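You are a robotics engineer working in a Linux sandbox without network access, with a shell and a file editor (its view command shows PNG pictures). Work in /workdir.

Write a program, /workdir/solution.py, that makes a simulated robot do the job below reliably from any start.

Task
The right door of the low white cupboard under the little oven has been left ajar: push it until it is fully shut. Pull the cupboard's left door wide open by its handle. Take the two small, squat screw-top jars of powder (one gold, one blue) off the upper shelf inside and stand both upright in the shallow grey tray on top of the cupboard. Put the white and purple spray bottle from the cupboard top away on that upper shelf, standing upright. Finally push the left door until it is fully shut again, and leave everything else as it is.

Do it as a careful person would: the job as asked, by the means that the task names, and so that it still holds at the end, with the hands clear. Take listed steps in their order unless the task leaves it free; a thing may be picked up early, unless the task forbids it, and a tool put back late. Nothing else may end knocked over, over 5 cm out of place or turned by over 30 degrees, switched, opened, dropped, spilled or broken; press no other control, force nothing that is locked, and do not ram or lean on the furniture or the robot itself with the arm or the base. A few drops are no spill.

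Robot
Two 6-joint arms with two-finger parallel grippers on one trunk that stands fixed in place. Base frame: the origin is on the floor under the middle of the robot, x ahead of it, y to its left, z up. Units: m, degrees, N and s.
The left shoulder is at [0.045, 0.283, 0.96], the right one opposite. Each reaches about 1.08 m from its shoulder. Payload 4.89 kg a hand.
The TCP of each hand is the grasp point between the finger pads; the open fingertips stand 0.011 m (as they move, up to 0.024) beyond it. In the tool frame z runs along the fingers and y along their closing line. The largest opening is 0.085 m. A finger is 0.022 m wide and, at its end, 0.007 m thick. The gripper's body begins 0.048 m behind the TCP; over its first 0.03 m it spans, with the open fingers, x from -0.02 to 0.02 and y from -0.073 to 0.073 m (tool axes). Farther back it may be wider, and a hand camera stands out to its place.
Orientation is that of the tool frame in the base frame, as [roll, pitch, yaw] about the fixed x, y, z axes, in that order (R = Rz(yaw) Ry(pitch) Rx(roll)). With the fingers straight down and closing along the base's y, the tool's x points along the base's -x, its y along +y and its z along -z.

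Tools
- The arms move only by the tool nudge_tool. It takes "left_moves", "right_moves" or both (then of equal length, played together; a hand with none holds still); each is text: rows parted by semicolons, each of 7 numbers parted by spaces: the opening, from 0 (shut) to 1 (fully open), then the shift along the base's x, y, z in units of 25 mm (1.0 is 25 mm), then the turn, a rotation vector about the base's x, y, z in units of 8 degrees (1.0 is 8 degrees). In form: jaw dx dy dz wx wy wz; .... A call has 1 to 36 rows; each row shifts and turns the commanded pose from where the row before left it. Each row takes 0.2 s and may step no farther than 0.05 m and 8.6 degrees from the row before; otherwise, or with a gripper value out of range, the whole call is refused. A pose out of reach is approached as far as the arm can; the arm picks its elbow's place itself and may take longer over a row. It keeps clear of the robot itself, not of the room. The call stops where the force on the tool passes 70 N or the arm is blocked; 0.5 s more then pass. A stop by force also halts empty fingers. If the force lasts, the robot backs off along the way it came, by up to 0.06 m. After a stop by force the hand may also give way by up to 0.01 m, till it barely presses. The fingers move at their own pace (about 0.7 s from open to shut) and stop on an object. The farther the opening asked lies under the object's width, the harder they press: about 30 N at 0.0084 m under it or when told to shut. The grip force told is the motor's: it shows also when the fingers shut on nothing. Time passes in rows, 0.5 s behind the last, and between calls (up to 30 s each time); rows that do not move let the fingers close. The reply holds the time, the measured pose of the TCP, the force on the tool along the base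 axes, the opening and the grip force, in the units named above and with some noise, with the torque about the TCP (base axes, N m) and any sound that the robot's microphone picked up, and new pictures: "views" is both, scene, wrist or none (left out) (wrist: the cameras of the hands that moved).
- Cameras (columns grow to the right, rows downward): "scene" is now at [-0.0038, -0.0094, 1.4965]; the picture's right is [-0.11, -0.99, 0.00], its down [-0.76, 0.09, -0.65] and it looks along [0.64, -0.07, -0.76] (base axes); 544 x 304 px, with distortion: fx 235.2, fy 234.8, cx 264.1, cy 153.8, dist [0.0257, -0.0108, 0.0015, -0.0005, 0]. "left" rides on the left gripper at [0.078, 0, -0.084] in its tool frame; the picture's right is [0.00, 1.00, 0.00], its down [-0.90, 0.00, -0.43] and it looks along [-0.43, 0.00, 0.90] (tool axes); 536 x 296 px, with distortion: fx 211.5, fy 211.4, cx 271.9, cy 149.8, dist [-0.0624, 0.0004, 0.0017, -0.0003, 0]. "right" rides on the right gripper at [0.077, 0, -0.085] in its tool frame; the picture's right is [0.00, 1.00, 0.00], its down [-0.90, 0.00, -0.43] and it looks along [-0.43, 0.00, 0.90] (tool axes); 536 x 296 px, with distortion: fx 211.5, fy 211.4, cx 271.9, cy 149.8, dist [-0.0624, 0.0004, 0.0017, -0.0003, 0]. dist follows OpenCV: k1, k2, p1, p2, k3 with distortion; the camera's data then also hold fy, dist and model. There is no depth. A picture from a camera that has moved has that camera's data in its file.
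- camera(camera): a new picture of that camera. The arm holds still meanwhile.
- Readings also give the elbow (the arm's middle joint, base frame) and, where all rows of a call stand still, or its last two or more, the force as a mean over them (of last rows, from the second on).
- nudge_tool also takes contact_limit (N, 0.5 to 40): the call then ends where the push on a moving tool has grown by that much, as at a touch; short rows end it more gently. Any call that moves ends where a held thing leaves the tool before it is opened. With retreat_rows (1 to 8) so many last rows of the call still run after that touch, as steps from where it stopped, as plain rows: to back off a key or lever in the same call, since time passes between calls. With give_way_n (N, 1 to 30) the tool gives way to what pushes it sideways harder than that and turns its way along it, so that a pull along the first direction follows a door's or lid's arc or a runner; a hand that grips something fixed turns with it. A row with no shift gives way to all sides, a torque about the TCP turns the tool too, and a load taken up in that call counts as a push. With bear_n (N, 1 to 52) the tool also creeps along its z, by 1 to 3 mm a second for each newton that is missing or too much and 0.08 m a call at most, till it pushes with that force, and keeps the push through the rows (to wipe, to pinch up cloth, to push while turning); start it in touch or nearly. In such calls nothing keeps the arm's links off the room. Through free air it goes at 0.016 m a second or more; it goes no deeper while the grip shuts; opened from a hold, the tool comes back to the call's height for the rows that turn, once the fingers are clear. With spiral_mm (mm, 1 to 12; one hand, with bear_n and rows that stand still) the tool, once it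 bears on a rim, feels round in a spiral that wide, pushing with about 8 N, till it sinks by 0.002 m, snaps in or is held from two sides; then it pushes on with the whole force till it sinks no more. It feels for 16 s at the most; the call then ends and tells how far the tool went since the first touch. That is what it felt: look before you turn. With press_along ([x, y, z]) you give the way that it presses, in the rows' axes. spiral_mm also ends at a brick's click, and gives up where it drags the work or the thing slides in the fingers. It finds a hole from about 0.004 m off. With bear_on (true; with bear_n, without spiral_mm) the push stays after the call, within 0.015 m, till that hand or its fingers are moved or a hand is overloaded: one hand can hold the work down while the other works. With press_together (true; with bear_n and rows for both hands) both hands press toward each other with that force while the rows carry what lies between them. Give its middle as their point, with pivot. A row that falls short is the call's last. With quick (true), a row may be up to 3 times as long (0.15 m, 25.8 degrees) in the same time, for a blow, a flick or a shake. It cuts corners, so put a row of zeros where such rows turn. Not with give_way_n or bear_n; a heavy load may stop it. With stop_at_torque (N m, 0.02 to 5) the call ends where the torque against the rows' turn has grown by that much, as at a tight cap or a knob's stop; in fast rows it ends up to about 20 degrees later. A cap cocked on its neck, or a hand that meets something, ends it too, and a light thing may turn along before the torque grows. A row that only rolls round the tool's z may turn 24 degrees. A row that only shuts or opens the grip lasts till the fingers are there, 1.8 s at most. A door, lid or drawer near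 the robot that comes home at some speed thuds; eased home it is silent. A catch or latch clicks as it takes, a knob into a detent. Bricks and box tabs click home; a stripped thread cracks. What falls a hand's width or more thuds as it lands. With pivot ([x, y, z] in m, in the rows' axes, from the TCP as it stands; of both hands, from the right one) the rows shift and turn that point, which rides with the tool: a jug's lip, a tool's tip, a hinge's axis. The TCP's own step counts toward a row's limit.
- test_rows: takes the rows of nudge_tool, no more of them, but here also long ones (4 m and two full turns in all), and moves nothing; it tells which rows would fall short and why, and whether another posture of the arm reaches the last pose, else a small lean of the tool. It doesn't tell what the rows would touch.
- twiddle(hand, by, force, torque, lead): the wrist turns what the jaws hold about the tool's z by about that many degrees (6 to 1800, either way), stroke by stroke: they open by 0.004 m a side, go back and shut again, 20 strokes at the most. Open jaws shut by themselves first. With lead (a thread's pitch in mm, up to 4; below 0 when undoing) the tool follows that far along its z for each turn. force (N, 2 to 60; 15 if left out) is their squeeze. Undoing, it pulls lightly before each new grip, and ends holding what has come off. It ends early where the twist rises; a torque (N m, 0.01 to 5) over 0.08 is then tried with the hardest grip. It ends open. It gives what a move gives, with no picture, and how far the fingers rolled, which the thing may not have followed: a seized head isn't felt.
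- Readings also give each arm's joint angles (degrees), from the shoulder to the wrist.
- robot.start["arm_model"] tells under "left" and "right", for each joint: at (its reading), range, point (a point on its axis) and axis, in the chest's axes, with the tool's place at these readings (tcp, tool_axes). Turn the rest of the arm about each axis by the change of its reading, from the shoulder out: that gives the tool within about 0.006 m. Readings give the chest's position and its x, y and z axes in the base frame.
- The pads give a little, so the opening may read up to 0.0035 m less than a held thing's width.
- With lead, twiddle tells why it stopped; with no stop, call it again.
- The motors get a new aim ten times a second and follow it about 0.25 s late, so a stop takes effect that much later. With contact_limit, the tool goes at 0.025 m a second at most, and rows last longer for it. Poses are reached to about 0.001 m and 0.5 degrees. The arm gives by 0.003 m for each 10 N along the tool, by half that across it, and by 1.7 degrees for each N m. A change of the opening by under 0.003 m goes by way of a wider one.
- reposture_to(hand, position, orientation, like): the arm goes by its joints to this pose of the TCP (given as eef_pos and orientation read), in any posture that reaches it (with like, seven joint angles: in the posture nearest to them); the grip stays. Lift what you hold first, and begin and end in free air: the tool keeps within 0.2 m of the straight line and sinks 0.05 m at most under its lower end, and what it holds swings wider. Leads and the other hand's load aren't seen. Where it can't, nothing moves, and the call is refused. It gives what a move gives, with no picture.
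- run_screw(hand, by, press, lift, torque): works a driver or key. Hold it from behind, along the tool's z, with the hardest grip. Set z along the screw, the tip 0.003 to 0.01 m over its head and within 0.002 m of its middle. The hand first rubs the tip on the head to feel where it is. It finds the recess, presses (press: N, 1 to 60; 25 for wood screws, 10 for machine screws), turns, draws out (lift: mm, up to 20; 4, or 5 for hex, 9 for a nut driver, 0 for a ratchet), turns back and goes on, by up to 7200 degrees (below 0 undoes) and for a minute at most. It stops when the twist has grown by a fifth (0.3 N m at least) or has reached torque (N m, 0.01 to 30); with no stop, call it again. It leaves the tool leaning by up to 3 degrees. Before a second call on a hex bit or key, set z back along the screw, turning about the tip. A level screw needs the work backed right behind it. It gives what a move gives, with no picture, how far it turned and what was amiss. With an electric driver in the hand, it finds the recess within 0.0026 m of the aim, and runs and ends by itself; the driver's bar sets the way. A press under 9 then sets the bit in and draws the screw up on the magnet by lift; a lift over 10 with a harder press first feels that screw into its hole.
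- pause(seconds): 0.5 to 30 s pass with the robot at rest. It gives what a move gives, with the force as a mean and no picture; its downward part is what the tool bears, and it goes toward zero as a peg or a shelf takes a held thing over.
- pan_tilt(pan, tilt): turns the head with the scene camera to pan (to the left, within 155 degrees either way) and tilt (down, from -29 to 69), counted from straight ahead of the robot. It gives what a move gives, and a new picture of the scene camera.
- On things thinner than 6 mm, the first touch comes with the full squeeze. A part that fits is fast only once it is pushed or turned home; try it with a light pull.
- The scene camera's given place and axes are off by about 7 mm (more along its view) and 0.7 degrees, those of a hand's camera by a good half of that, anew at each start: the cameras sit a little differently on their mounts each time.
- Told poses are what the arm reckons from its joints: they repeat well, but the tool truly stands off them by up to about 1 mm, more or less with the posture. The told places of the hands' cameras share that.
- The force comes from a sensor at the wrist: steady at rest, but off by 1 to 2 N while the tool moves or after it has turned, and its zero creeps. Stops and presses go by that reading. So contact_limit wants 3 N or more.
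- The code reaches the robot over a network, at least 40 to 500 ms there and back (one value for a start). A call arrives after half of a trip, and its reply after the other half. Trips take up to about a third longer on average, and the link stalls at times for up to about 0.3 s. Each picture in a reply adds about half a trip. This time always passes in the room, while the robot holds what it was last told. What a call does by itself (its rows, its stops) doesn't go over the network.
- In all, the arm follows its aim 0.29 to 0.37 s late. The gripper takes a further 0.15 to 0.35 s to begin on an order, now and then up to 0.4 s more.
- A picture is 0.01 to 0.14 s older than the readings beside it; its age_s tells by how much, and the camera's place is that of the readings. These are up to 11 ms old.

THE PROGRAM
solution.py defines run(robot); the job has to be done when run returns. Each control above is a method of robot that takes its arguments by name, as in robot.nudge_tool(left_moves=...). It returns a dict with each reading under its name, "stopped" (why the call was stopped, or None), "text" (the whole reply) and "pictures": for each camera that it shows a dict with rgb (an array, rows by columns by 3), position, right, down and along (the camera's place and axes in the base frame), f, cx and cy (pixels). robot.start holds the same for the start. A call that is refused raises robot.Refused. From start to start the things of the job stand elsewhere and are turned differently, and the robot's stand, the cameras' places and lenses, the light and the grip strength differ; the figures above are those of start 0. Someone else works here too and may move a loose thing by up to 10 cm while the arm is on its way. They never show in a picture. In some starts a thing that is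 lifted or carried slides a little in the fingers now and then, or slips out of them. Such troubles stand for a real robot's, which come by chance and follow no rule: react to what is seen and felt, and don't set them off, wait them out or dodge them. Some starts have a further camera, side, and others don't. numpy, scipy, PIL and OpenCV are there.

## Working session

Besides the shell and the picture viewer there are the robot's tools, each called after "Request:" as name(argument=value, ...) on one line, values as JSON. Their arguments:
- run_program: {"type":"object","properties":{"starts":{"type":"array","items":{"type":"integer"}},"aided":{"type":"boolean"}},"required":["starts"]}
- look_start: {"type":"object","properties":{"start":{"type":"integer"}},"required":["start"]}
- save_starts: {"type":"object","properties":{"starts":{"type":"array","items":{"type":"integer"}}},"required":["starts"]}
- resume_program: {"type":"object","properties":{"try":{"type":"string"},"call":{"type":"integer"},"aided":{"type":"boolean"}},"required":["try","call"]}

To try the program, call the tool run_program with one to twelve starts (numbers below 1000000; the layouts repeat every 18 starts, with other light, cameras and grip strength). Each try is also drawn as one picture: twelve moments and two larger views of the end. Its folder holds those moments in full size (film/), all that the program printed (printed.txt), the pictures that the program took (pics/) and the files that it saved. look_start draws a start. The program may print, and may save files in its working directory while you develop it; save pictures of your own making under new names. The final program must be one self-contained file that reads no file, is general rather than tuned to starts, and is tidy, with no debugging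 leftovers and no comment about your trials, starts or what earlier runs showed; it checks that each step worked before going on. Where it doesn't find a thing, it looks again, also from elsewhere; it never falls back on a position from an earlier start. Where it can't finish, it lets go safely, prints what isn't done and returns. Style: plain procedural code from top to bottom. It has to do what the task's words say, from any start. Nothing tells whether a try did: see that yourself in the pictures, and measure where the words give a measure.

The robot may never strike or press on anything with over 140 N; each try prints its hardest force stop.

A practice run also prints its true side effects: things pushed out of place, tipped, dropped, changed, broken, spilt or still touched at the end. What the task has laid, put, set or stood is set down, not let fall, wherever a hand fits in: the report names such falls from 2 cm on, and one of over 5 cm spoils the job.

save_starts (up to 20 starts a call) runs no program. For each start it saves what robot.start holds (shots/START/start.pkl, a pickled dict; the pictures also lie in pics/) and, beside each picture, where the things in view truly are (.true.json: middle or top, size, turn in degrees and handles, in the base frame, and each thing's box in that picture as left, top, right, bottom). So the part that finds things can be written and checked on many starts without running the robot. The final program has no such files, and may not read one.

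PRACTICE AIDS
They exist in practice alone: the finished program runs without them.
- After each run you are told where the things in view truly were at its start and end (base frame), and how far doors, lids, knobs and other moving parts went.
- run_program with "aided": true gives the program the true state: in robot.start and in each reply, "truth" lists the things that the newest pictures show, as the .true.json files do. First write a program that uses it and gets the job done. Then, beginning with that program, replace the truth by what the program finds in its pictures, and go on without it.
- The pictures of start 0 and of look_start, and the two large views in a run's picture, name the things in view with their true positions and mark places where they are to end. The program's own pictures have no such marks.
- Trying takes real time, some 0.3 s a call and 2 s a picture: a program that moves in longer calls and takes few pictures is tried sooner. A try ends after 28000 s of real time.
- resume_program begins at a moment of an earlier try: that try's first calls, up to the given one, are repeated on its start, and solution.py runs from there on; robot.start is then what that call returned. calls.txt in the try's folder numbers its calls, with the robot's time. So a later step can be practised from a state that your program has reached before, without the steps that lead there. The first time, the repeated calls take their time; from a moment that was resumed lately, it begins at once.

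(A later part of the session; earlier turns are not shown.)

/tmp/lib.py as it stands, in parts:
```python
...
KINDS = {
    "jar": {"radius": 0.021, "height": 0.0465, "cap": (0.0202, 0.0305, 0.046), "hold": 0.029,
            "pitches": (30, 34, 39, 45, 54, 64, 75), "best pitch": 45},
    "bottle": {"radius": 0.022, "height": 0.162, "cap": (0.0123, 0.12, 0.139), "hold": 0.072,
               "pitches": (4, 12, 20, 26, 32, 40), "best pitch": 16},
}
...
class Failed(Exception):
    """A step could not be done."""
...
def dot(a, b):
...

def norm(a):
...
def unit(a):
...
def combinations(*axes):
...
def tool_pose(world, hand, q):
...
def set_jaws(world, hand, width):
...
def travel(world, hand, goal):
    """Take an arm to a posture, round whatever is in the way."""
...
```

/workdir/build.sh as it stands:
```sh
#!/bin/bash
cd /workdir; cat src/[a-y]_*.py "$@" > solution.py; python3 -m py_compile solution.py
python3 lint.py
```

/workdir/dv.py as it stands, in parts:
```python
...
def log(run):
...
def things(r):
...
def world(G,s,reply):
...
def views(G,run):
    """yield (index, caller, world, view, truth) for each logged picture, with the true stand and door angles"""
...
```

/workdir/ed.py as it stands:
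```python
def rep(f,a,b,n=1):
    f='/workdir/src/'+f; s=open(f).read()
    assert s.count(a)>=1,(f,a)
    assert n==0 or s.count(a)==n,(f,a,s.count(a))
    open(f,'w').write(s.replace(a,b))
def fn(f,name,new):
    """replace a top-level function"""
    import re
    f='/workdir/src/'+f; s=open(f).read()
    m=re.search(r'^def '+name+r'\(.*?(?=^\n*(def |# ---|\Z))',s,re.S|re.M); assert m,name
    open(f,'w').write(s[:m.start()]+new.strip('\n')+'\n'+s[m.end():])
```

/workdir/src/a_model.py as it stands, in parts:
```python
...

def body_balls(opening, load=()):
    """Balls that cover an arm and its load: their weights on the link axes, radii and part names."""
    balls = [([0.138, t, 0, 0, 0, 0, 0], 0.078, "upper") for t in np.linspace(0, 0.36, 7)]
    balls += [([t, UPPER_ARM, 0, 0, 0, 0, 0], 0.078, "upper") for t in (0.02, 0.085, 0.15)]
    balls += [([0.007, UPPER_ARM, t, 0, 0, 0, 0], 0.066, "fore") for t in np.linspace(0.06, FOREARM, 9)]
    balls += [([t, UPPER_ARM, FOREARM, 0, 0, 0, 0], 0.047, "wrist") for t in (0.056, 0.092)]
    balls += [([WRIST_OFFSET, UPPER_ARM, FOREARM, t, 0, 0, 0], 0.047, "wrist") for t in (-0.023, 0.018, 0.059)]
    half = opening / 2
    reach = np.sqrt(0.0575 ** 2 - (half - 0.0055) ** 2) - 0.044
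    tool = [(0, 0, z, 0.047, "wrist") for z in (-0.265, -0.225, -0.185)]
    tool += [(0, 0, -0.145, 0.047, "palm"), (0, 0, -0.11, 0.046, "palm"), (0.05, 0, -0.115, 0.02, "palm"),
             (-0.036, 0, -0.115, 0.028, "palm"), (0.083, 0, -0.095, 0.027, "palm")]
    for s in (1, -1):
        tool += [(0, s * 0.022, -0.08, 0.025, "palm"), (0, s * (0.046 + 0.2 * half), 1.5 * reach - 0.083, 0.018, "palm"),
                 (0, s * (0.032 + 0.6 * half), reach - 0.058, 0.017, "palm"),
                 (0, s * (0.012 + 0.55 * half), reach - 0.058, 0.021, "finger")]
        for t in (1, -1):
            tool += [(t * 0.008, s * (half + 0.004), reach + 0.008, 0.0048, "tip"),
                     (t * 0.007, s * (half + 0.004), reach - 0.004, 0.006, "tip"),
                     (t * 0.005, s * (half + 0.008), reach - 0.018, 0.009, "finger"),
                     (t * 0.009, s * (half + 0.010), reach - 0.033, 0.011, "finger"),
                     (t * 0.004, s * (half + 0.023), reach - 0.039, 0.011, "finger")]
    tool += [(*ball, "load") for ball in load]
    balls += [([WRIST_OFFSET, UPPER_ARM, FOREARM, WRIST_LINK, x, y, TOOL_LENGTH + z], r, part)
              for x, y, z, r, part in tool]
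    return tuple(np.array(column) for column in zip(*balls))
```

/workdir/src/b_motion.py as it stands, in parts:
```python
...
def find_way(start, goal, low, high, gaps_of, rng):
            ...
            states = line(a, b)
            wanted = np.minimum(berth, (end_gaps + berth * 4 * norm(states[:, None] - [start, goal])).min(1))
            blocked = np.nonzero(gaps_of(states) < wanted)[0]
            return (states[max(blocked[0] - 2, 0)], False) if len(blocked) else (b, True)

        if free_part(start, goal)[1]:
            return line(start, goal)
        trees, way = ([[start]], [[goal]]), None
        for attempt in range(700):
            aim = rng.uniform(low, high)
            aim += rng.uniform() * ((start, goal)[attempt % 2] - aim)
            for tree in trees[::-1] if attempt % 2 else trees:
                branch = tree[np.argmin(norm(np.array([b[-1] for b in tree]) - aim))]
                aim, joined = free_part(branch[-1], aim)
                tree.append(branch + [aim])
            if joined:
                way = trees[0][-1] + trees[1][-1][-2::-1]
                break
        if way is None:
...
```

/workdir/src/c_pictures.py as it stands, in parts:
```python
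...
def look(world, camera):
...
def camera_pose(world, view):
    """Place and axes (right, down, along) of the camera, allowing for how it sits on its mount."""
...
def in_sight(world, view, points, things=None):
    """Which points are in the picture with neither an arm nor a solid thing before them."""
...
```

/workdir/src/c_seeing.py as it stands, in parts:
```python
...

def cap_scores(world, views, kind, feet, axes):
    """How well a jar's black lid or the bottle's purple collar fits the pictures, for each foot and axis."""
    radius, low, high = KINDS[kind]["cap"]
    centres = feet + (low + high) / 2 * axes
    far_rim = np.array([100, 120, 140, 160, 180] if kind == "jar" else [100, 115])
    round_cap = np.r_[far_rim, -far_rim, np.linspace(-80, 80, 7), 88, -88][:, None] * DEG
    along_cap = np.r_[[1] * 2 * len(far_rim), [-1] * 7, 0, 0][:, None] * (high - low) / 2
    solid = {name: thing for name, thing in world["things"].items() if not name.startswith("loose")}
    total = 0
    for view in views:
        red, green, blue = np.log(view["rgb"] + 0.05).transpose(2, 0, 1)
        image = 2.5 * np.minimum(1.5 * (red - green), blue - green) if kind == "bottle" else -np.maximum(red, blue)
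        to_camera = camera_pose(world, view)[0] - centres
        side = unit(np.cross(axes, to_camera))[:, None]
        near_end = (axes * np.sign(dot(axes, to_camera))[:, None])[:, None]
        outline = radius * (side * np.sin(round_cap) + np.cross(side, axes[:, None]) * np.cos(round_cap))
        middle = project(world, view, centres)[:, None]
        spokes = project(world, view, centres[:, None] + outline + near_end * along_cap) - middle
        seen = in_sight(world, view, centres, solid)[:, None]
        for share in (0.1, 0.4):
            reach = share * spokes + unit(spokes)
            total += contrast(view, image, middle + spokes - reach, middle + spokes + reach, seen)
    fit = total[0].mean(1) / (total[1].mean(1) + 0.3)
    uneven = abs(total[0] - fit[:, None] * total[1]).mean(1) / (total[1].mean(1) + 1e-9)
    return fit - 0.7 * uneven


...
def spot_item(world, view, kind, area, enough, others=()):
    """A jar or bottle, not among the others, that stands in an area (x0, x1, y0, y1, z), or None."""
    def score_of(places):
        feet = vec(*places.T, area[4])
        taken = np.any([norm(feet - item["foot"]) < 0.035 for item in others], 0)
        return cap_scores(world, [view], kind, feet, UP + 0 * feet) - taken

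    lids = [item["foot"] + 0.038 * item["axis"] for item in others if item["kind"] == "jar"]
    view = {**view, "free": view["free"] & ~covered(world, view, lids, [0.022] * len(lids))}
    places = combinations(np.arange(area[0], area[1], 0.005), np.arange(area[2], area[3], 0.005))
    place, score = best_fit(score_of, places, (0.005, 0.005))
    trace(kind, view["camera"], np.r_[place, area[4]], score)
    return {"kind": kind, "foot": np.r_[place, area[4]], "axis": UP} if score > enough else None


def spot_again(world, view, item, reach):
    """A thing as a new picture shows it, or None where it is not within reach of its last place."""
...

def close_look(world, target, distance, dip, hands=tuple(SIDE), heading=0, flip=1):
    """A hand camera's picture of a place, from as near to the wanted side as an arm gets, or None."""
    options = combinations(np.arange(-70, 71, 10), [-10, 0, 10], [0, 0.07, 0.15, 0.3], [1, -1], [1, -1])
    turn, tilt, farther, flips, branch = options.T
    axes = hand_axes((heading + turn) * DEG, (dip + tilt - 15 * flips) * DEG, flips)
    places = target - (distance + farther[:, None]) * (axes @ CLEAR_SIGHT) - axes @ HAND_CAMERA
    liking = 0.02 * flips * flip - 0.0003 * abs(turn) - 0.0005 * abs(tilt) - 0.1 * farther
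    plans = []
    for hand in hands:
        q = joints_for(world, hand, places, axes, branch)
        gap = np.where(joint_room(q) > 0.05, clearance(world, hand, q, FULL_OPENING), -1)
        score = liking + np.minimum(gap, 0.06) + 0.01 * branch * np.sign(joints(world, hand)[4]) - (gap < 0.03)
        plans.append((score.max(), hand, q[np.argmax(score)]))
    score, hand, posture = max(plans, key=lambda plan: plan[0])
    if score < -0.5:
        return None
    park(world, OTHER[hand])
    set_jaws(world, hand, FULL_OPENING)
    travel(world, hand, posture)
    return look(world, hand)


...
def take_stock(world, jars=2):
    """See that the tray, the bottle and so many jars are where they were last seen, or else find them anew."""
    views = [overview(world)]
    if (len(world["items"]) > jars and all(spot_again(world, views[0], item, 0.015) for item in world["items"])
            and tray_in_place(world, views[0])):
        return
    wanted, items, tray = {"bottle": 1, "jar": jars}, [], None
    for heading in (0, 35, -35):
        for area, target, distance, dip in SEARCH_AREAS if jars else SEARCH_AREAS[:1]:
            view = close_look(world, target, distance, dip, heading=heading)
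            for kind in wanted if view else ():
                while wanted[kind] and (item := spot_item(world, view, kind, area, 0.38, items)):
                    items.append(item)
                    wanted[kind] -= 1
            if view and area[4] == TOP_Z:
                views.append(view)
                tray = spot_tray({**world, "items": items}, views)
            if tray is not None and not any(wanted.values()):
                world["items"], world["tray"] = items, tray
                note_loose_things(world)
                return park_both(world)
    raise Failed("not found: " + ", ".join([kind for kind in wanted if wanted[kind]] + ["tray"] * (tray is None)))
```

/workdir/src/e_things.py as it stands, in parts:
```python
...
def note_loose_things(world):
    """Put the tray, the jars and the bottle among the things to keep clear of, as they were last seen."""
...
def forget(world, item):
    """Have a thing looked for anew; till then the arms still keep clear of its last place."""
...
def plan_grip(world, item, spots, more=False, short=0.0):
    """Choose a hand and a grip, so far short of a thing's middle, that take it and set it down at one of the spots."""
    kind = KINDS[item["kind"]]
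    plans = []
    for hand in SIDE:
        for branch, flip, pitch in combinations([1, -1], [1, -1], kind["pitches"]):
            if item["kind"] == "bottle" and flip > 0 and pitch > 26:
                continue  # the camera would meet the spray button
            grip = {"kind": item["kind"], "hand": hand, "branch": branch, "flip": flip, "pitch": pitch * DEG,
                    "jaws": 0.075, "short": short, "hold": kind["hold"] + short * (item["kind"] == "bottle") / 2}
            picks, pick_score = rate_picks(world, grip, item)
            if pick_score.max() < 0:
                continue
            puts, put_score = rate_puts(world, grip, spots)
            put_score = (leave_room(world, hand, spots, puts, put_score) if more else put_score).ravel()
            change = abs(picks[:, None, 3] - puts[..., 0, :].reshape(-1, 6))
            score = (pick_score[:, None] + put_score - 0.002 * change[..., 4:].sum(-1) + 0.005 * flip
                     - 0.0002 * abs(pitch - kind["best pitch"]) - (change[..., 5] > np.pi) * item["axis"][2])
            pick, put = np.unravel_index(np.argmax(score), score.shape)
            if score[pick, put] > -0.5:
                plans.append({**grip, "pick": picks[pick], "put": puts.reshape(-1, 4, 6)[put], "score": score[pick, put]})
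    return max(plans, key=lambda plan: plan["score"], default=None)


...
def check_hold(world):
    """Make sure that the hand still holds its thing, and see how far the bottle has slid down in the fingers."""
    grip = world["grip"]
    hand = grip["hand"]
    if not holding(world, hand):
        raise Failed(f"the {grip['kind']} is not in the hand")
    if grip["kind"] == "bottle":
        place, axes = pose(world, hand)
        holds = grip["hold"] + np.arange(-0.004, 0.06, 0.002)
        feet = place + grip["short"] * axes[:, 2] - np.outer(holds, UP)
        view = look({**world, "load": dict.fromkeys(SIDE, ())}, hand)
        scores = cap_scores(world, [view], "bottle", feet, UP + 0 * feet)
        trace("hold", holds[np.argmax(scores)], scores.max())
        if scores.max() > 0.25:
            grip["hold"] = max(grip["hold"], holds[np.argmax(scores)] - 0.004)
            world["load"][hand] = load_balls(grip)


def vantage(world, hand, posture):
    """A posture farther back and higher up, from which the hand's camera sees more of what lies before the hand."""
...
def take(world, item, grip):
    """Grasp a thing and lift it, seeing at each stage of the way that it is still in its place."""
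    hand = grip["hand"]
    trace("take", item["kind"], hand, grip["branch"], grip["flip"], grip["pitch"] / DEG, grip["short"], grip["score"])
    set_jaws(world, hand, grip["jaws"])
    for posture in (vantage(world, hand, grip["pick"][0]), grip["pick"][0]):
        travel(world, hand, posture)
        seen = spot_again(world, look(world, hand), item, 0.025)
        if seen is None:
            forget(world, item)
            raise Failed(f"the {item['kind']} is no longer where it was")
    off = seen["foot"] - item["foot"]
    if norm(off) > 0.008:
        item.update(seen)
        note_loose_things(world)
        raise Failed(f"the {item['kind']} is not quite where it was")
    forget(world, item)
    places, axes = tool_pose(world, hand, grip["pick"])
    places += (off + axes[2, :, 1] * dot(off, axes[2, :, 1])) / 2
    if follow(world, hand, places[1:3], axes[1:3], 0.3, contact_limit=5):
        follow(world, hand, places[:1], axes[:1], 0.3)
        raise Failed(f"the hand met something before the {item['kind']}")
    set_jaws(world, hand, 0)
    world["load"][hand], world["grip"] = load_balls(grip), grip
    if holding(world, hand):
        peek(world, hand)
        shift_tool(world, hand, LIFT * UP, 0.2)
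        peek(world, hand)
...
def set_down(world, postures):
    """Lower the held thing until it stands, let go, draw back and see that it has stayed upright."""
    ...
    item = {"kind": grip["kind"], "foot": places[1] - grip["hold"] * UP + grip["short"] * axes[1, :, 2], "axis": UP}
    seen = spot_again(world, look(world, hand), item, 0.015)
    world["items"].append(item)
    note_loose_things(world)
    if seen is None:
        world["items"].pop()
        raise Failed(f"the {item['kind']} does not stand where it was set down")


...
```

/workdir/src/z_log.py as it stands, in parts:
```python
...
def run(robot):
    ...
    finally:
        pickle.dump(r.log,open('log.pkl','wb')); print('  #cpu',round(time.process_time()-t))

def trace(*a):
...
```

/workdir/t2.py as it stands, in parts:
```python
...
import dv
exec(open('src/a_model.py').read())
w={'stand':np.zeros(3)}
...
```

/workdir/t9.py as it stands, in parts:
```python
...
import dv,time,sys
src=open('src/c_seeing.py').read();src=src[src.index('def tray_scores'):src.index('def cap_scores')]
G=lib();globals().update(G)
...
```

```bash
cd /workdir && python3 - <<'E'
from ed import *
fn('c_seeing.py','spot_again','''
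def still_there(world, view, item):
    """Whether a new picture shows a thing in its last place; a hand camera's picture also corrects that place."""
    x, y, z = item["foot"]
    enough = 0.12 if item["kind"] == "bottle" and view["camera"] == "scene" else 0.23
    others = [other for other in world["items"] if other is not item]
    found = spot_item(world, view, item["kind"], (x - 0.02, x + 0.021, y - 0.02, y + 0.021, z), enough, others)
    if found is None:
        return False
    ray = unit(cap_centre(item) - camera_pose(world, view)[0])
    across = np.eye(3) - np.outer(ray, ray)
    miss = across @ (cap_centre(found) - cap_centre(item))
    if view["camera"] != "scene":
        item["foot"] = item["foot"] + np.r_[np.linalg.solve(across[:2, :2] + 0.15 * np.eye(2), miss[:2]), 0]
    return norm(miss) < 0.014
''')
rep('c_seeing.py','def cap_scores(','''def cap_centre(item):
    return item["foot"] + np.mean(KINDS[item["kind"]]["cap"][1:]) * item["axis"]


def cap_scores(''')
rep('c_seeing.py','item["foot"] + 0.038 * item["axis"]','cap_centre(item)')
rep('c_seeing.py','spot_again(world, views[0], item, 0.015)','still_there(world, views[0], item)')
rep('e_things.py','''    set_jaws(world, hand, grip["jaws"])
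    for posture in (vantage(world, hand, grip["pick"][0]), grip["pick"][0]):
        travel(world, hand, posture)
        seen = spot_again(world, look(world, hand), item, 0.025)
        if seen is None:
            forget(world, item)
            raise Failed(f"the {item['kind']} is no longer where it was")
    off = seen["foot"] - item["foot"]
    if norm(off) > 0.008:
        item.update(seen)
        note_loose_things(world)
        raise Failed(f"the {item['kind']} is not quite where it was")
    forget(world, item)
    places, axes = tool_pose(world, hand, grip["pick"])
    places += (off + axes[2, :, 1] * dot(off, axes[2, :, 1])) / 2
''','''    set_jaws(world, hand, grip["jaws"])
    for posture in (vantage(world, hand, grip["pick"][0]), grip["pick"][0]):
        travel(world, hand, posture)
        view = look(world, hand)
        if not (still_there(world, view, item) or hidden(world, view, item)):
            forget(world, item)
            raise Failed(f"the {item['kind']} is no longer where it was")
    off = item["foot"] - planned
    note_loose_things(world)
    if norm(off) > 0.01:
        raise Failed(f"the {item['kind']} is not quite where it was")
    forget(world, item)
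    places, axes = tool_pose(world, hand, grip["pick"])
    places += axes[2, :, 1] * dot(off, axes[2, :, 1]) if grip["short"] else off
''')
rep('e_things.py','''    hand = grip["hand"]
    trace("take"''','''    hand, planned = grip["hand"], item["foot"]
    trace("take"''')
rep('e_things.py','''    seen = spot_again(world, look(world, hand), item, 0.015)
    world["items"].append(item)
    note_loose_things(world)
    if seen is None:
        world["items"].pop()
''','''    world["items"].append(item)
    note_loose_things(world)
    if not still_there(world, look(world, hand), item):
        forget(world, item)
''')
rep('c_seeing.py','def close_look(','''def hidden(world, view, item):
    """Whether most of a thing's cap would be out of the picture or behind something."""
    solid = {name: thing for name, thing in world["things"].items() if name != f"loose {id(item)}"}
    return in_sight(world, view, cap_centre(item) + combinations(*[(-0.015, 0, 0.015)] * 3), solid).mean() < 0.6


def close_look(''')
rep('c_pictures.py','hidden','mask',0)
E
./build.sh src/z_log.py
```

```text
LINT shadows body_balls opening
LINT shadows find_way attempt
```

Request:
run_program(starts=[46,64], aided=true)

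```text
start 46: the program ran to its end; ended at 485 s after 152 calls; force stops 0; side effects: none; picture: runs/014_start46/film.png
truly, at the start (base frame, m): right cupboard door middle [0.774, -0.565, 0.441], turned to 20.0 degrees (shut 0.0, open 108.0); left cupboard door middle [0.851, -0.106, 0.441], turned to 0.0 degrees (shut 0.0, open 108.0); drying tray middle [1.04, -0.209, 0.811], turned -66.0 degrees; mould release spray middle [1.088, 0.006, 0.87], turned 35.0 degrees; top cupboard shelf top [1.099, -0.33, 0.449], turned -90.0 degrees; clay oven door middle [0.952, -0.501, 0.943], turned to -0.0 degrees (shut 0.0, open 88.0)
truly, at the end (base frame, m): right cupboard door middle [0.851, -0.554, 0.441], turned to -0.0 degrees (shut 0.0, open 108.0); left cupboard door middle [0.851, -0.106, 0.441], turned to -0.0 degrees (shut 0.0, open 108.0); jar of gold mica middle [1.052, -0.226, 0.825], turned -108.0 degrees; drying tray middle [1.04, -0.209, 0.811], turned -67.0 degrees; jar of blue mica middle [1.02, -0.164, 0.825], turned -113.0 degrees; mould release spray middle [0.944, -0.169, 0.519], turned 24.0 degrees
truly, parts that move: right cupboard door turns from 0 (shut) to 108 (open) degrees: 20 at the start, 0 to 20 on the way, -0 at the end; left cupboard door turns from 0 (shut) to 108 (open) degrees: 0 at the start, 0 to 94.2 on the way, -0 at the end; clay oven door turns from 0 (shut) to 88 (open) degrees: -0 at the start, -0 to -0 on the way, -0 at the end; spray button slides from 0 (shut) to 7 (open) mm: -0 at the start, -0 to -0 on the way, -0 at the end; clay oven timer dial turns from 0 (shut) to 270 (open) degrees: 0 at the start, 0 to 0 on the way, 0 at the end; clay oven temperature dial turns from 0 (shut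) to 270 (open) degrees: 0 at the start, 0 to 0 on the way, 0 at the end; glue gun trigger turns from 0 (shut) to 20 (open) degrees: -0 at the start, -0 to -0 on the way, -0 at the end; top steel cabinet drawer slides from 0 (shut) to 315 (open) mm: 0 at the start, 0 to 0 on the way, 0 at the end
Done.
  #cpu 57

start 64: the program ran to its end; ended at 492 s after 152 calls; force stops 0; side effects: none; picture: runs/014_start64/film.png
truly, at the start (base frame, m): right cupboard door middle [0.774, -0.565, 0.441], turned to 20.0 degrees (shut 0.0, open 108.0); left cupboard door middle [0.851, -0.106, 0.441], turned to 0.0 degrees (shut 0.0, open 108.0); drying tray middle [1.04, -0.209, 0.811], turned -66.0 degrees; mould release spray middle [1.088, 0.006, 0.87], turned 35.0 degrees; top cupboard shelf top [1.099, -0.33, 0.449], turned -90.0 degrees; cordless glue gun middle [0.603, 0.345, 0.766], turned -70.0 degrees; glue gun trigger middle [0.61, 0.353, 0.766], turned to -0.0 degrees (shut 0.0, open 20.0)
truly, at the end (base frame, m): right cupboard door middle [0.851, -0.554, 0.441], turned to -0.0 degrees (shut 0.0, open 108.0); left cupboard door middle [0.851, -0.106, 0.441], turned to -0.0 degrees (shut 0.0, open 108.0); jar of gold mica middle [1.05, -0.228, 0.825], turned -107.0 degrees; drying tray middle [1.04, -0.209, 0.811], turned -67.0 degrees; jar of blue mica middle [1.02, -0.166, 0.825], turned -114.0 degrees; mould release spray middle [0.942, -0.172, 0.519], turned 21.0 degrees
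truly, parts that move: right cupboard door turns from 0 (shut) to 108 (open) degrees: 20 at the start, 0 to 20 on the way, -0 at the end; left cupboard door turns from 0 (shut) to 108 (open) degrees: 0 at the start, 0 to 94.1 on the way, -0 at the end; glue gun trigger turns from 0 (shut) to 20 (open) degrees: -0 at the start, -0 to -0 on the way, -0 at the end; clay oven door turns from 0 (shut) to 88 (open) degrees: -0 at the start, -0 to -0 on the way, -0 at the end; spray button slides from 0 (shut) to 7 (open) mm: -0 at the start, -0 to -0 on the way, -0 at the end; clay oven timer dial turns from 0 (shut) to 270 (open) degrees: 0 at the start, 0 to 0 on the way, 0 at the end; clay oven temperature dial turns from 0 (shut) to 270 (open) degrees: 0 at the start, 0 to 0 on the way, 0 at the end; top steel cabinet drawer slides from 0 (shut) to 315 (open) mm: 0 at the start, 0 to 0 on the way, 0 at the end
Done.
  #cpu 57
```

```bash
cd /workdir && python3 ev.py '014*' '013*'; grep -hE "take bottle|hold|landed" runs/014_start*/trace.txt | tail -n 17; python3 pv.py 014_start64 | tr ' ' '\n' | sed -n '33,44p' | tr '\n' ' '; python3 pv.py 3 0.7 014_start64:105,108,110 2>&1 | tail -n 1
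```

```text
013_start28
013_start36 | 99:B slid [-20  -1   8] w43 | 124:U slid [-2  0 -3] w40
014_start46
014_start64
107 hold 0.081 0.119
109 hold 0.081 0.108
112 landed [ 0.  0. -0.] [0.3 0.2 0.6] True
117 take bottle right -1 1 12.0 0.0 0.127
130 hold 0.072 0.401
132 hold 0.072 0.389
135 landed [-0. -0.  0.] [ 0.399 -0.401 -0.4  ] True
68 landed [0.    0.001 0.002] [-0.001  0.1   -0.2  ] True
90 landed [-0.     0.     0.002] [-0.002  0.4    0.7  ] True
96 take bottle left 1 -1 26.0 0.028 0.176
107 hold 0.082 0.133
109 hold 0.082 0.155
112 landed [ 0.    -0.001 -0.   ] [0.199 0.201 0.2  ] True
117 take bottle right -1 1 12.0 0.0 0.127
130 hold 0.072 0.397
132 hold 0.072 0.374
135 landed [0. 0. 0.] [ 0.307 -1.198  0.   ] True
95s:overvie 96s:overvie 99l:take 101l:take 104l:take 106l:take 107l:check_h 109l:check_h 110l:set_dow 115l:set_dow 117s:overvie 122r:take 
```

```bash
cd /workdir && python3 - <<'E'
from dv import *
from scipy.spatial.transform import Rotation as Ro
for run in('014_start46','014_start64'):
  L=log(run)
  for i in range(101,111):
    r=L[i][2]
    if 'left_eef_pos' in r: rep=r
    t=things(r).get('mould release spray')
    if t: print(i,((np.array(t['centre'])-rep['left_eef_pos'])@Ro.from_euler('xyz',rep['left_orientation'],degrees=True).as_matrix()*1e3).round(),t['centre'],rep['left_gripper_width'],t.get('tilt'),t['foot_top_z'])
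print(t)
E
python3 pv.py 3 0.7 014_start64:104,107 013_start36:99
```

```text
Traceback (most recent call last):
  File "<stdin>", line 9, in <module>
NameError: name 'rep' is not defined. Did you mean: 'repr'?
```

View /workdir/v/a.png

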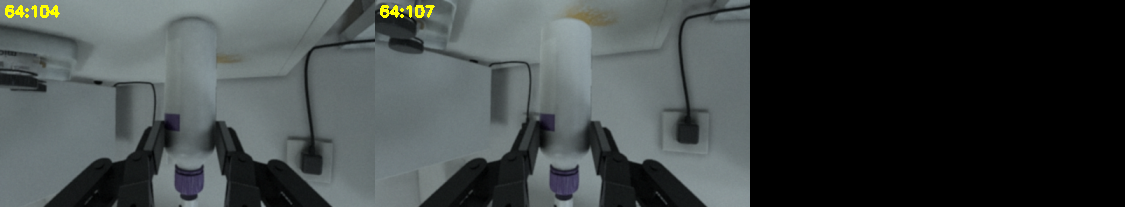

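```bash
cd /workdir && python3 - <<'E'
from ed import *
rep('e_things.py','''"hold": kind["hold"] + short * (item["kind"] == "bottle") / 2}''','''"hold": kind["hold"]}''')
rep('a_model.py','def body_balls(opening, load=()):','def body_balls(width, load=()):')
rep('a_model.py','half = opening / 2','half = width / 2')
s=open('src/b_motion.py').read().replace('for attempt in range(700)','for sprout in range(700)').replace('attempt % 2','sprout % 2');open('src/b_motion.py','w').write(s)
rep('z_log.py',"; print('  #cpu',round(time.process_time()-t))","")
E
./build.sh src/z_log.py
```

```text
(no output)
```

Request:
run_program(starts=[100,101,102,103,104,105,106,107])

```text
start 100: the program ran to its end; ended at 504 s after 152 calls; force stops 0; side effects: none; picture: runs/015_start100/film.png
truly, at the start (base frame, m): right cupboard door middle [0.773, -0.565, 0.441], turned to 20.0 degrees (shut 0.0, open 108.0); left cupboard door middle [0.851, -0.106, 0.441], turned to 0.0 degrees (shut 0.0, open 108.0); drying tray middle [1.04, -0.209, 0.811], turned -67.0 degrees; mould release spray middle [1.088, 0.006, 0.87], turned 35.0 degrees; top cupboard shelf top [1.099, -0.33, 0.449], turned -90.0 degrees; clay oven door middle [0.952, -0.502, 0.943], turned to -0.0 degrees (shut 0.0, open 88.0); cordless glue gun middle [0.603, 0.345, 0.766], turned -70.0 degrees; glue gun trigger middle [0.61, 0.353, 0.766], turned to -0.0 degrees (shut 0.0, open 20.0)
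truly, at the end (base frame, m): right cupboard door middle [0.851, -0.554, 0.441], turned to -0.0 degrees (shut 0.0, open 108.0); left cupboard door middle [0.851, -0.106, 0.441], turned to -0.0 degrees (shut 0.0, open 108.0); jar of gold mica middle [1.056, -0.241, 0.825], turned -113.0 degrees; drying tray middle [1.04, -0.209, 0.811], turned -67.0 degrees; jar of blue mica middle [1.026, -0.179, 0.825], turned -102.0 degrees; mould release spray middle [0.944, -0.172, 0.519], turned -2.0 degrees
truly, parts that move: right cupboard door turns from 0 (shut) to 108 (open) degrees: 20 at the start, 0 to 20 on the way, -0 at the end; left cupboard door turns from 0 (shut) to 108 (open) degrees: 0 at the start, 0 to 93.9 on the way, -0 at the end; clay oven door turns from 0 (shut) to 88 (open) degrees: -0 at the start, -0 to -0 on the way, -0 at the end; glue gun trigger turns from 0 (shut) to 20 (open) degrees: -0 at the start, -0 to -0 on the way, -0 at the end; spray button slides from 0 (shut) to 7 (open) mm: -0 at the start, -0 to -0 on the way, -0 at the end; clay oven timer dial turns from 0 (shut) to 270 (open) degrees: 0 at the start, 0 to 0 on the way, 0 at the end; clay oven temperature dial turns from 0 (shut) to 270 (open) degrees: 0 at the start, 0 to 0 on the way, 0 at the end; top steel cabinet drawer slides from 0 (shut) to 315 (open) mm: 0 at the start, 0 to 0 on the way, 0 at the end
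Done.

start 101: the program ran to its end; ended at 465 s after 139 calls; force stops 0; side effects: none; picture: runs/015_start101/film.png
truly, at the start (base frame, m): right cupboard door middle [0.624, -0.365, 0.441], turned to 20.0 degrees (shut 0.0, open 108.0); left cupboard door middle [0.701, 0.094, 0.441], turned to 0.0 degrees (shut 0.0, open 108.0); drying tray middle [0.822, 0.098, 0.811], turned -14.0 degrees; mould release spray middle [0.753, 0.247, 0.87], turned 177.0 degrees; spray button middle [0.753, 0.247, 0.954], slid to -0.0 (shut 0.0, open 0.007); clay oven door middle [0.802, -0.301, 0.943], turned to -0.0 degrees (shut 0.0, open 88.0); clay oven temperature dial middle [0.788, -0.522, 0.992], turned to 0.0 degrees (shut 0.0, open 270.0)
truly, at the end (base frame, m): right cupboard door middle [0.701, -0.354, 0.441], turned to -0.0 degrees (shut 0.0, open 108.0); left cupboard door middle [0.701, 0.094, 0.441], turned to -0.0 degrees (shut 0.0, open 108.0); jar of gold mica middle [0.853, 0.089, 0.825], turned -85.0 degrees; drying tray middle [0.822, 0.098, 0.811], turned -14.0 degrees; jar of blue mica middle [0.787, 0.107, 0.825], turned -95.0 degrees; mould release spray middle [0.793, 0.09, 0.519], turned 164.0 degrees; top cupboard shelf top [0.949, -0.13, 0.449], turned -90.0 degrees
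truly, parts that move: right cupboard door turns from 0 (shut) to 108 (open) degrees: 20 at the start, 0 to 20 on the way, -0 at the end; left cupboard door turns from 0 (shut) to 108 (open) degrees: 0 at the start, 0 to 95.3 on the way, -0 at the end; spray button slides from 0 (shut) to 7 (open) mm: -0 at the start, -0 to -0 on the way, -0 at the end; clay oven door turns from 0 (shut) to 88 (open) degrees: -0 at the start, -0 to -0 on the way, -0 at the end; clay oven temperature dial turns from 0 (shut) to 270 (open) degrees: 0 at the start, 0 to 0 on the way, 0 at the end; clay oven timer dial turns from 0 (shut) to 270 (open) degrees: 0 at the start, 0 to 0 on the way, 0 at the end; glue gun trigger turns from 0 (shut) to 20 (open) degrees: -0 at the start, -0 to -0 on the way, -0 at the end; top steel cabinet drawer slides from 0 (shut) to 315 (open) mm: 0 at the start, 0 to 0 on the way, 0 at the end
Done.

start 102: the program ran to its end; ended at 530 s after 150 calls; force stops 0; side effects: none; picture: runs/015_start102/film.png
truly, at the start (base frame, m): right cupboard door middle [0.574, -0.465, 0.441], turned to 20.0 degrees (shut 0.0, open 108.0); left cupboard door middle [0.651, -0.006, 0.441], turned to 0.0 degrees (shut 0.0, open 108.0); drying tray middle [0.736, 0.04, 0.811], turned 19.0 degrees; mould release spray middle [0.693, 0.197, 0.87], turned 15.0 degrees; spray button middle [0.693, 0.197, 0.954], slid to -0.0 (shut 0.0, open 0.007); clay oven door middle [0.752, -0.401, 0.943], turned to -0.0 degrees (shut 0.0, open 88.0); clay oven temperature dial middle [0.737, -0.622, 0.992], turned to 0.0 degrees (shut 0.0, open 270.0); cordless glue gun middle [0.403, 0.445, 0.766], turned -70.0 degrees; glue gun trigger middle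 [0.41, 0.453, 0.766], turned to -0.0 degrees (shut 0.0, open 20.0); clay oven timer dial middle [0.737, -0.622, 0.894], turned to 0.0 degrees (shut 0.0, open 270.0)
truly, at the end (base frame, m): right cupboard door middle [0.651, -0.454, 0.441], turned to -0.0 degrees (shut 0.0, open 108.0); left cupboard door middle [0.651, -0.006, 0.441], turned to -0.0 degrees (shut 0.0, open 108.0); jar of gold mica middle [0.768, 0.051, 0.825], turned -61.0 degrees; drying tray middle [0.736, 0.04, 0.811], turned 19.0 degrees; jar of blue mica middle [0.705, 0.028, 0.825], turned -91.0 degrees; mould release spray middle [0.741, -0.01, 0.519], turned -4.0 degrees
truly, parts that move: right cupboard door turns from 0 (shut) to 108 (open) degrees: 20 at the start, 0 to 20 on the way, -0 at the end; left cupboard door turns from 0 (shut) to 108 (open) degrees: 0 at the start, 0 to 90.3 on the way, -0 at the end; spray button slides from 0 (shut) to 7 (open) mm: -0 at the start, -0 to -0 on the way, -0 at the end; clay oven door turns from 0 (shut) to 88 (open) degrees: -0 at the start, -0 to -0 on the way, -0 at the end; clay oven temperature dial turns from 0 (shut) to 270 (open) degrees: 0 at the start, 0 to 0 on the way, 0 at the end; glue gun trigger turns from 0 (shut) to 20 (open) degrees: -0 at the start, -0 to -0 on the way, -0 at the end; clay oven timer dial turns from 0 (shut) to 270 (open) degrees: 0 at the start, 0 to 0 on the way, 0 at the end; top steel cabinet drawer slides from 0 (shut) to 315 (open) mm: 0 at the start, 0 to 0 on the way, 0 at the end
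Done.

start 103: the program ran to its end; ended at 497 s after 165 calls; force stops 0; side effects: none; picture: runs/015_start103/film.png
truly, at the start (base frame, m): right cupboard door middle [0.674, -0.315, 0.441], turned to 20.0 degrees (shut 0.0, open 108.0); left cupboard door middle [0.751, 0.144, 0.441], turned to 0.0 degrees (shut 0.0, open 108.0); drying tray middle [1.059, 0.256, 0.811], turned 167.0 degrees; mould release spray middle [0.827, 0.253, 0.87], turned 96.0 degrees; top cupboard shelf top [0.999, -0.08, 0.449], turned -90.0 degrees; spray button middle [0.827, 0.253, 0.954], slid to -0.0 (shut 0.0, open 0.007); clay oven door middle [0.852, -0.251, 0.943], turned to -0.0 degrees (shut 0.0, open 88.0); cordless glue gun middle [0.503, 0.595, 0.766], turned -70.0 degrees; degasser vent valve middle [0.944, 0.618, 1.046], turned to 90.0 degrees (shut 0.0, open 90.0); glue gun trigger middle [0.51, 0.603, 0.766], turned to -0.0 degrees (shut 0.0, open 20.0); clay oven timer dial middle [0.838, -0.472, 0.894], turned to 0.0 degrees (shut 0.0, open 270.0)
truly, at the end (base frame, m): right cupboard door middle [0.751, -0.304, 0.441], turned to -0.0 degrees (shut 0.0, open 108.0); left cupboard door middle [0.751, 0.144, 0.441], turned to -0.0 degrees (shut 0.0, open 108.0); drying tray middle [1.059, 0.256, 0.811], turned 167.0 degrees; jar of blue mica middle [1.015, 0.268, 0.825], turned -102.0 degrees; mould release spray middle [0.844, 0.079, 0.519], turned 85.0 degrees; top cupboard shelf top [0.999, -0.08, 0.449], turned -90.0 degrees
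truly, parts that move: right cupboard door turns from 0 (shut) to 108 (open) degrees: 20 at the start, 0 to 20 on the way, -0 at the end; left cupboard door turns from 0 (shut) to 108 (open) degrees: 0 at the start, 0 to 95.6 on the way, -0 at the end; spray button slides from 0 (shut) to 7 (open) mm: -0 at the start, -0 to -0 on the way, -0 at the end; clay oven door turns from 0 (shut) to 88 (open) degrees: -0 at the start, -0 to -0 on the way, -0 at the end; degasser vent valve turns from 0 (shut) to 90 (open) degrees: 90 at the start, 90 to 90 on the way, 90 at the end; glue gun trigger turns from 0 (shut) to 20 (open) degrees: -0 at the start, -0 to -0 on the way, -0 at the end; clay oven timer dial turns from 0 (shut) to 270 (open) degrees: 0 at the start, 0 to 0 on the way, 0 at the end; clay oven temperature dial turns from 0 (shut) to 270 (open) degrees: 0 at the start, 0 to 0 on the way, 0 at the end
Done.

start 104: the program ran to its end; ended at 446 s after 133 calls; force stops 0; side effects: none; picture: runs/015_start104/film.png
truly, at the start (base frame, m): right cupboard door middle [0.724, -0.315, 0.441], turned to 20.0 degrees (shut 0.0, open 108.0); left cupboard door middle [0.801, 0.144, 0.441], turned to 0.0 degrees (shut 0.0, open 108.0); drying tray middle [1.015, 0.139, 0.811], turned -132.0 degrees; mould release spray middle [0.839, 0.291, 0.87], turned 127.0 degrees; top cupboard shelf top [1.049, -0.08, 0.449], turned -90.0 degrees; spray button middle [0.839, 0.291, 0.954], slid to -0.0 (shut 0.0, open 0.007); clay oven door middle [0.902, -0.252, 0.943], turned to -0.0 degrees (shut 0.0, open 88.0)
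truly, at the end (base frame, m): right cupboard door middle [0.801, -0.304, 0.441], turned to -0.0 degrees (shut 0.0, open 108.0); left cupboard door middle [0.801, 0.144, 0.441], turned to -0.0 degrees (shut 0.0, open 108.0); jar of gold mica middle [1.021, 0.146, 0.825], turned -72.0 degrees; drying tray middle [1.015, 0.139, 0.811], turned -132.0 degrees; jar of blue mica middle [0.981, 0.103, 0.825], turned -100.0 degrees; mould release spray middle [0.89, 0.019, 0.519], turned 114.0 degrees; top cupboard shelf top [1.049, -0.08, 0.449], turned -90.0 degrees
truly, parts that move: right cupboard door turns from 0 (shut) to 108 (open) degrees: 20 at the start, 0 to 20 on the way, -0 at the end; left cupboard door turns from 0 (shut) to 108 (open) degrees: 0 at the start, 0 to 93.8 on the way, -0 at the end; spray button slides from 0 (shut) to 7 (open) mm: -0 at the start, -0 to -0 on the way, -0 at the end; clay oven door turns from 0 (shut) to 88 (open) degrees: -0 at the start, -0 to -0 on the way, -0 at the end; clay oven timer dial turns from 0 (shut) to 270 (open) degrees: 0 at the start, 0 to 0 on the way, 0 at the end; clay oven temperature dial turns from 0 (shut) to 270 (open) degrees: 0 at the start, 0 to 0 on the way, 0 at the end; glue gun trigger turns from 0 (shut) to 20 (open) degrees: -0 at the start, -0 to -0 on the way, -0 at the end; top steel cabinet drawer slides from 0 (shut) to 315 (open) mm: 0 at the start, 0 to 0 on the way, 0 at the end
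Done.

start 105: the program ran to its end; ended at 425 s after 128 calls; force stops 0; side effects: none; picture: runs/015_start105/film.png
truly, at the start (base frame, m): right cupboard door middle [0.774, -0.165, 0.441], turned to 20.0 degrees (shut 0.0, open 108.0); left cupboard door middle [0.851, 0.294, 0.441], turned to 0.0 degrees (shut 0.0, open 108.0); drying tray middle [1.051, 0.241, 0.811], turned 29.0 degrees; mould release spray middle [1.113, 0.405, 0.87], turned 69.0 degrees; top cupboard shelf top [1.099, 0.07, 0.449], turned -90.0 degrees; clay oven door middle [0.952, -0.102, 0.943], turned to -0.0 degrees (shut 0.0, open 88.0); clay oven temperature dial middle [0.938, -0.322, 0.992], turned to 0.0 degrees (shut 0.0, open 270.0); clay oven timer dial middle [0.938, -0.322, 0.894], turned to 0.0 degrees (shut 0.0, open 270.0)
truly, at the end (base frame, m): right cupboard door middle [0.851, -0.154, 0.441], turned to -0.0 degrees (shut 0.0, open 108.0); left cupboard door middle [0.851, 0.294, 0.441], turned to -0.0 degrees (shut 0.0, open 108.0); drying tray middle [1.051, 0.241, 0.811], turned 29.0 degrees; jar of blue mica middle [1.021, 0.223, 0.825], turned -90.0 degrees; mould release spray middle [0.966, 0.288, 0.519], turned 63.0 degrees; top cupboard shelf top [1.099, 0.07, 0.449], turned -90.0 degrees
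truly, parts that move: right cupboard door turns from 0 (shut) to 108 (open) degrees: 20 at the start, 0 to 20 on the way, -0 at the end; left cupboard door turns from 0 (shut) to 108 (open) degrees: 0 at the start, 0 to 94.1 on the way, -0 at the end; clay oven door turns from 0 (shut) to 88 (open) degrees: -0 at the start, -0 to -0 on the way, -0 at the end; clay oven temperature dial turns from 0 (shut) to 270 (open) degrees: 0 at the start, 0 to 0 on the way, 0 at the end; clay oven timer dial turns from 0 (shut) to 270 (open) degrees: 0 at the start, 0 to 0 on the way, 0 at the end; spray button slides from 0 (shut) to 7 (open) mm: -0 at the start, -0 to -0 on the way, -0 at the end; glue gun trigger turns from 0 (shut) to 20 (open) degrees: -0 at the start, -0 to -0 on the way, -0 at the end; top steel cabinet drawer slides from 0 (shut) to 315 (open) mm: 0 at the start, 0 to 0 on the way, 0 at the end
Done.

start 106: the program ran to its end; ended at 529 s after 163 calls; force stops 0; side effects: none; picture: runs/015_start106/film.png
truly, at the start (base frame, m): right cupboard door middle [0.624, -0.415, 0.441], turned to 20.0 degrees (shut 0.0, open 108.0); left cupboard door middle [0.701, 0.044, 0.441], turned to 0.0 degrees (shut 0.0, open 108.0); drying tray middle [1.042, 0.046, 0.811], turned -102.0 degrees; mould release spray middle [0.776, 0.222, 0.87], turned 15.0 degrees; spray button middle [0.776, 0.222, 0.954], slid to -0.0 (shut 0.0, open 0.007); clay oven door middle [0.802, -0.351, 0.943], turned to -0.0 degrees (shut 0.0, open 88.0); degasser vent valve middle [0.894, 0.518, 1.046], turned to 90.0 degrees (shut 0.0, open 90.0); cordless glue gun middle [0.453, 0.495, 0.766], turned -70.0 degrees; glue gun trigger middle [0.46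, 0.503, 0.766], turned to -0.0 degrees (shut 0.0, open 20.0); clay oven temperature dial middle [0.788, -0.572, 0.992], turned to 0.0 degrees (shut 0.0, open 270.0); degasser door middle [0.898, 0.607, 0.889], turned to 0.0 degrees (shut 0.0, open 105.0); clay oven timer dial middle [0.788, -0.572, 0.894], turned to 0.0 degrees (shut 0.0, open 270.0)
truly, at the end (base frame, m): right cupboard door middle [0.701, -0.404, 0.441], turned to -0.0 degrees (shut 0.0, open 108.0); left cupboard door middle [0.701, 0.044, 0.441], turned to -0.0 degrees (shut 0.0, open 108.0); jar of gold mica middle [1.049, 0.079, 0.825], turned -108.0 degrees; drying tray middle [1.042, 0.046, 0.811], turned -102.0 degrees; jar of blue mica middle [1.039, 0.014, 0.825], turned -156.0 degrees; mould release spray middle [0.79, -0.02, 0.519], turned -2.0 degrees; top cupboard shelf top [0.949, -0.18, 0.449], turned -90.0 degrees
truly, parts that move: right cupboard door turns from 0 (shut) to 108 (open) degrees: 20 at the start, 0 to 20 on the way, -0 at the end; left cupboard door turns from 0 (shut) to 108 (open) degrees: 0 at the start, 0 to 95.5 on the way, -0 at the end; spray button slides from 0 (shut) to 7 (open) mm: -0 at the start, -0 to -0 on the way, -0 at the end; clay oven door turns from 0 (shut) to 88 (open) degrees: -0 at the start, -0 to -0 on the way, -0 at the end; degasser vent valve turns from 0 (shut) to 90 (open) degrees: 90 at the start, 90 to 90 on the way, 90 at the end; glue gun trigger turns from 0 (shut) to 20 (open) degrees: -0 at the start, -0 to -0 on the way, -0 at the end; clay oven temperature dial turns from 0 (shut) to 270 (open) degrees: 0 at the start, 0 to 0 on the way, 0 at the end; degasser door turns from 0 (shut) to 105 (open) degrees: 0 at the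 start, 0 to 0 on the way, 0 at the end
Done.

start 107: the program ran to its end; ended at 724 s after 231 calls; force stops 0; side effects: none; picture: runs/015_start107/film.png
truly, at the start (base frame, m): right cupboard door middle [0.674, -0.315, 0.441], turned to 20.0 degrees (shut 0.0, open 108.0); left cupboard door middle [0.751, 0.144, 0.441], turned to 0.0 degrees (shut 0.0, open 108.0); drying tray middle [0.999, 0.059, 0.811], turned -174.0 degrees; mould release spray middle [0.821, 0.23, 0.87], turned -13.0 degrees; top cupboard shelf top [0.999, -0.08, 0.449], turned -90.0 degrees; spray button middle [0.821, 0.23, 0.954], slid to -0.0 (shut 0.0, open 0.007); clay oven door middle [0.852, -0.251, 0.943], turned to -0.0 degrees (shut 0.0, open 88.0); clay oven temperature dial middle [0.838, -0.472, 0.992], turned to 0.0 degrees (shut 0.0, open 270.0)
truly, at the end (base frame, m): right cupboard door middle [0.751, -0.304, 0.441], turned to -0.0 degrees (shut 0.0, open 108.0); left cupboard door middle [0.751, 0.144, 0.441], turned to -0.0 degrees (shut 0.0, open 108.0); drying tray middle [0.999, 0.059, 0.811], turned -174.0 degrees; jar of blue mica middle [0.965, 0.058, 0.825], turned -132.0 degrees; mould release spray middle [0.843, 0.08, 0.519], turned -32.0 degrees; top cupboard shelf top [0.999, -0.08, 0.449], turned -90.0 degrees
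truly, parts that move: right cupboard door turns from 0 (shut) to 108 (open) degrees: 20 at the start, 0 to 20 on the way, -0 at the end; left cupboard door turns from 0 (shut) to 108 (open) degrees: 0 at the start, 0 to 94.9 on the way, -0 at the end; spray button slides from 0 (shut) to 7 (open) mm: -0 at the start, -0 to -0 on the way, -0 at the end; clay oven door turns from 0 (shut) to 88 (open) degrees: -0 at the start, -0 to -0 on the way, -0 at the end; clay oven temperature dial turns from 0 (shut) to 270 (open) degrees: 0 at the start, 0 to 0 on the way, 0 at the end; clay oven timer dial turns from 0 (shut) to 270 (open) degrees: 0 at the start, 0 to 0 on the way, 0 at the end; glue gun trigger turns from 0 (shut) to 20 (open) degrees: -0 at the start, -0 to -0 on the way, -0 at the end; top steel cabinet drawer slides from 0 (shut) to 315 (open) mm: 0 at the start, 0 to 0 on the way, 0 at the end
Trouble: the tray is not to be seen under the hand
Done.
```

```bash
cd /workdir; grep -E "tray|take|landed" runs/015_start107/trace.txt | sed -n '6,32p'; python3 pv.py 015_start107 | tr ' ' '\n' | grep put_in | tr '\n' ' '; ls runs/015_start107 runs/015_start107/film; grep -h hold runs/015*/trace.txt | awk '{printf "%s/%s ", $3,$4}'
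```

```text
72 tray [0.054 0.355 1.92 ] 0.163 0.05
73 tray [0.257 0.139 0.055] 0.314 0.0
75 tray [0.071 0.323 1.942] 0.18 0.05
76 tray [0.258 0.139 0.065] 0.321 0.0
78 tray [0.078 0.332 1.876] 0.172 0.05
79 tray [0.258 0.139 0.065] 0.319 0.0
81 tray [0.059 0.339 1.963] 0.171 0.05
82 tray [0.258 0.139 0.065] 0.318 0.0
87 landed [0.    0.    0.001] [0.  0.  0.5] True
94 tray [0.26  0.139 0.065] 0.515 0.15
94 take bottle left -1 1 20.0 0.0 0.119
114 landed [ 0.    -0.     0.004] [ 0.299 -0.401  0.4  ] True
121 tray [0.26  0.139 0.065] 0.552 0.15
121 take jar left 1 1 45.0 0.0 0.113
133 tray [0.256 0.138 0.12 ] 0.692 0.05
135 tray [0.255 0.132 0.065] 0.326 0.15
138 landed [0.    0.    0.002] [-0.2   -0.099  1.5  ] True
143 tray [0.26  0.14  0.065] 0.521 0.15
143 take bottle left -1 1 12.0 0.0 0.123
161 landed [ 0. -0.  0.] [0.201 0.199 0.5  ] True
168 tray [0.26  0.139 0.076] 0.495 0.15
168 take jar left 1 1 39.0 0.0 0.109
180 tray [0.257 0.139 0.109] 0.612 0.05
182 tray [0.258 0.14  0.098] 0.607 0.15
185 landed [0.    0.    0.002] [ 0.199 -0.401  1.5  ] True
190 tray [0.257 0.139 0.076] 0.482 0.15
191 tray [0.258 0.139 0.076] 0.499 0.15
69l:put_in_ 70s:put_in_ 72l:put_in_ 73s:put_in_ 75l:put_in_ 76s:put_in_ 78l:put_in_ 79s:put_in_ 81l:put_in_ 82s:put_in_ 133l:put_in_ 135l:put_in_ 180l:put_in_ 182l:put_in_ runs/015_start107:
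calls.txt
film
film.png
log.pkl
pics
printed.txt
solution.py
trace.txt

runs/015_start107/film:
00_0s.png
01_25s.png
02_83s.png
03_117s.png
04_169s.png
05_254s.png
06_309s.png
07_438s.png
08_503s.png
09_575s.png
10_657s.png
11_724s.png
0.072/0.488 0.072/0.494 0.074/0.467 0.072/0.454 0.07/0.418 0.072/0.401 0.072/0.43 0.072/0.34 0.074/0.537 0.072/0.546 0.072/0.565 0.072/0.537 0.072/0.548 0.072/0.571 0.068/0.0 0.068/0.0 0.072/0.481 0.072/0.489 0.074/0.443 0.074/0.483 0.072/0.553 0.078/0.528 0.076/0.523 0.072/0.573 0.072/0.544 0.07/0.503 0.078/0.502 0.078/0.494 
```

```bash
cd /workdir && sed -n '8,60p' runs/015_start107/trace.txt | grep -v -E "door|tray" | tr '\n' ';'; grep -B4 "hold 0.068 0.0" runs/015*/trace.txt | grep take;  python3 pv.py 3 0.8 015_start107:69,70,135
```

```text
24 bottle left [0.078 0.31  0.8  ] 0.522;50 bottle left [0.078 0.31  0.8  ] 0.537;50 jar left [0.117 0.348 0.8  ] 0.299;55 jar right [0.085 0.226 0.449] 0.658;55 jar right [0.085 0.325 0.449] 0.653;56 take jar left 1 1 39.0 0.0 0.105;59 jar left [0.086 0.228 0.449] 0.643;61 jar left [0.089 0.227 0.449] 0.619;87 landed [0.    0.    0.001] [0.  0.  0.5] True;90 jar left [0.091 0.212 0.8  ] 0.628;94 bottle scene [0.08  0.309 0.8  ] 0.355;94 jar scene [0.089 0.327 0.449] 0.611;94 jar scene [0.089 0.21  0.8  ] 0.628;94 take bottle left -1 1 20.0 0.0 0.119;99 bottle left [0.079 0.31  0.8  ] 0.568;101 bottle left [0.079 0.31  0.8  ] 0.586;107 hold 0.072 0.553;109 hold 0.078 0.528;111 hold 0.076 0.523;114 landed [ 0.    -0.     0.004] [ 0.299 -0.401  0.4  ] True;117 bottle left [0.061 0.089 0.8  ] 0.56;121 jar scene [0.089 0.327 0.449] 0.615;121 jar scene [0.09 0.21 0.8 ] 0.62;121 bottle scene [0.063 0.089 0.8  ] 0.399;121 take jar left 1 1 45.0 0.0 0.113;124 jar left [0.09  0.212 0.8  ] 0.652;runs/015_start105/trace.txt-95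 take bottle left 1 -1 40.0 0.0 0.115
```

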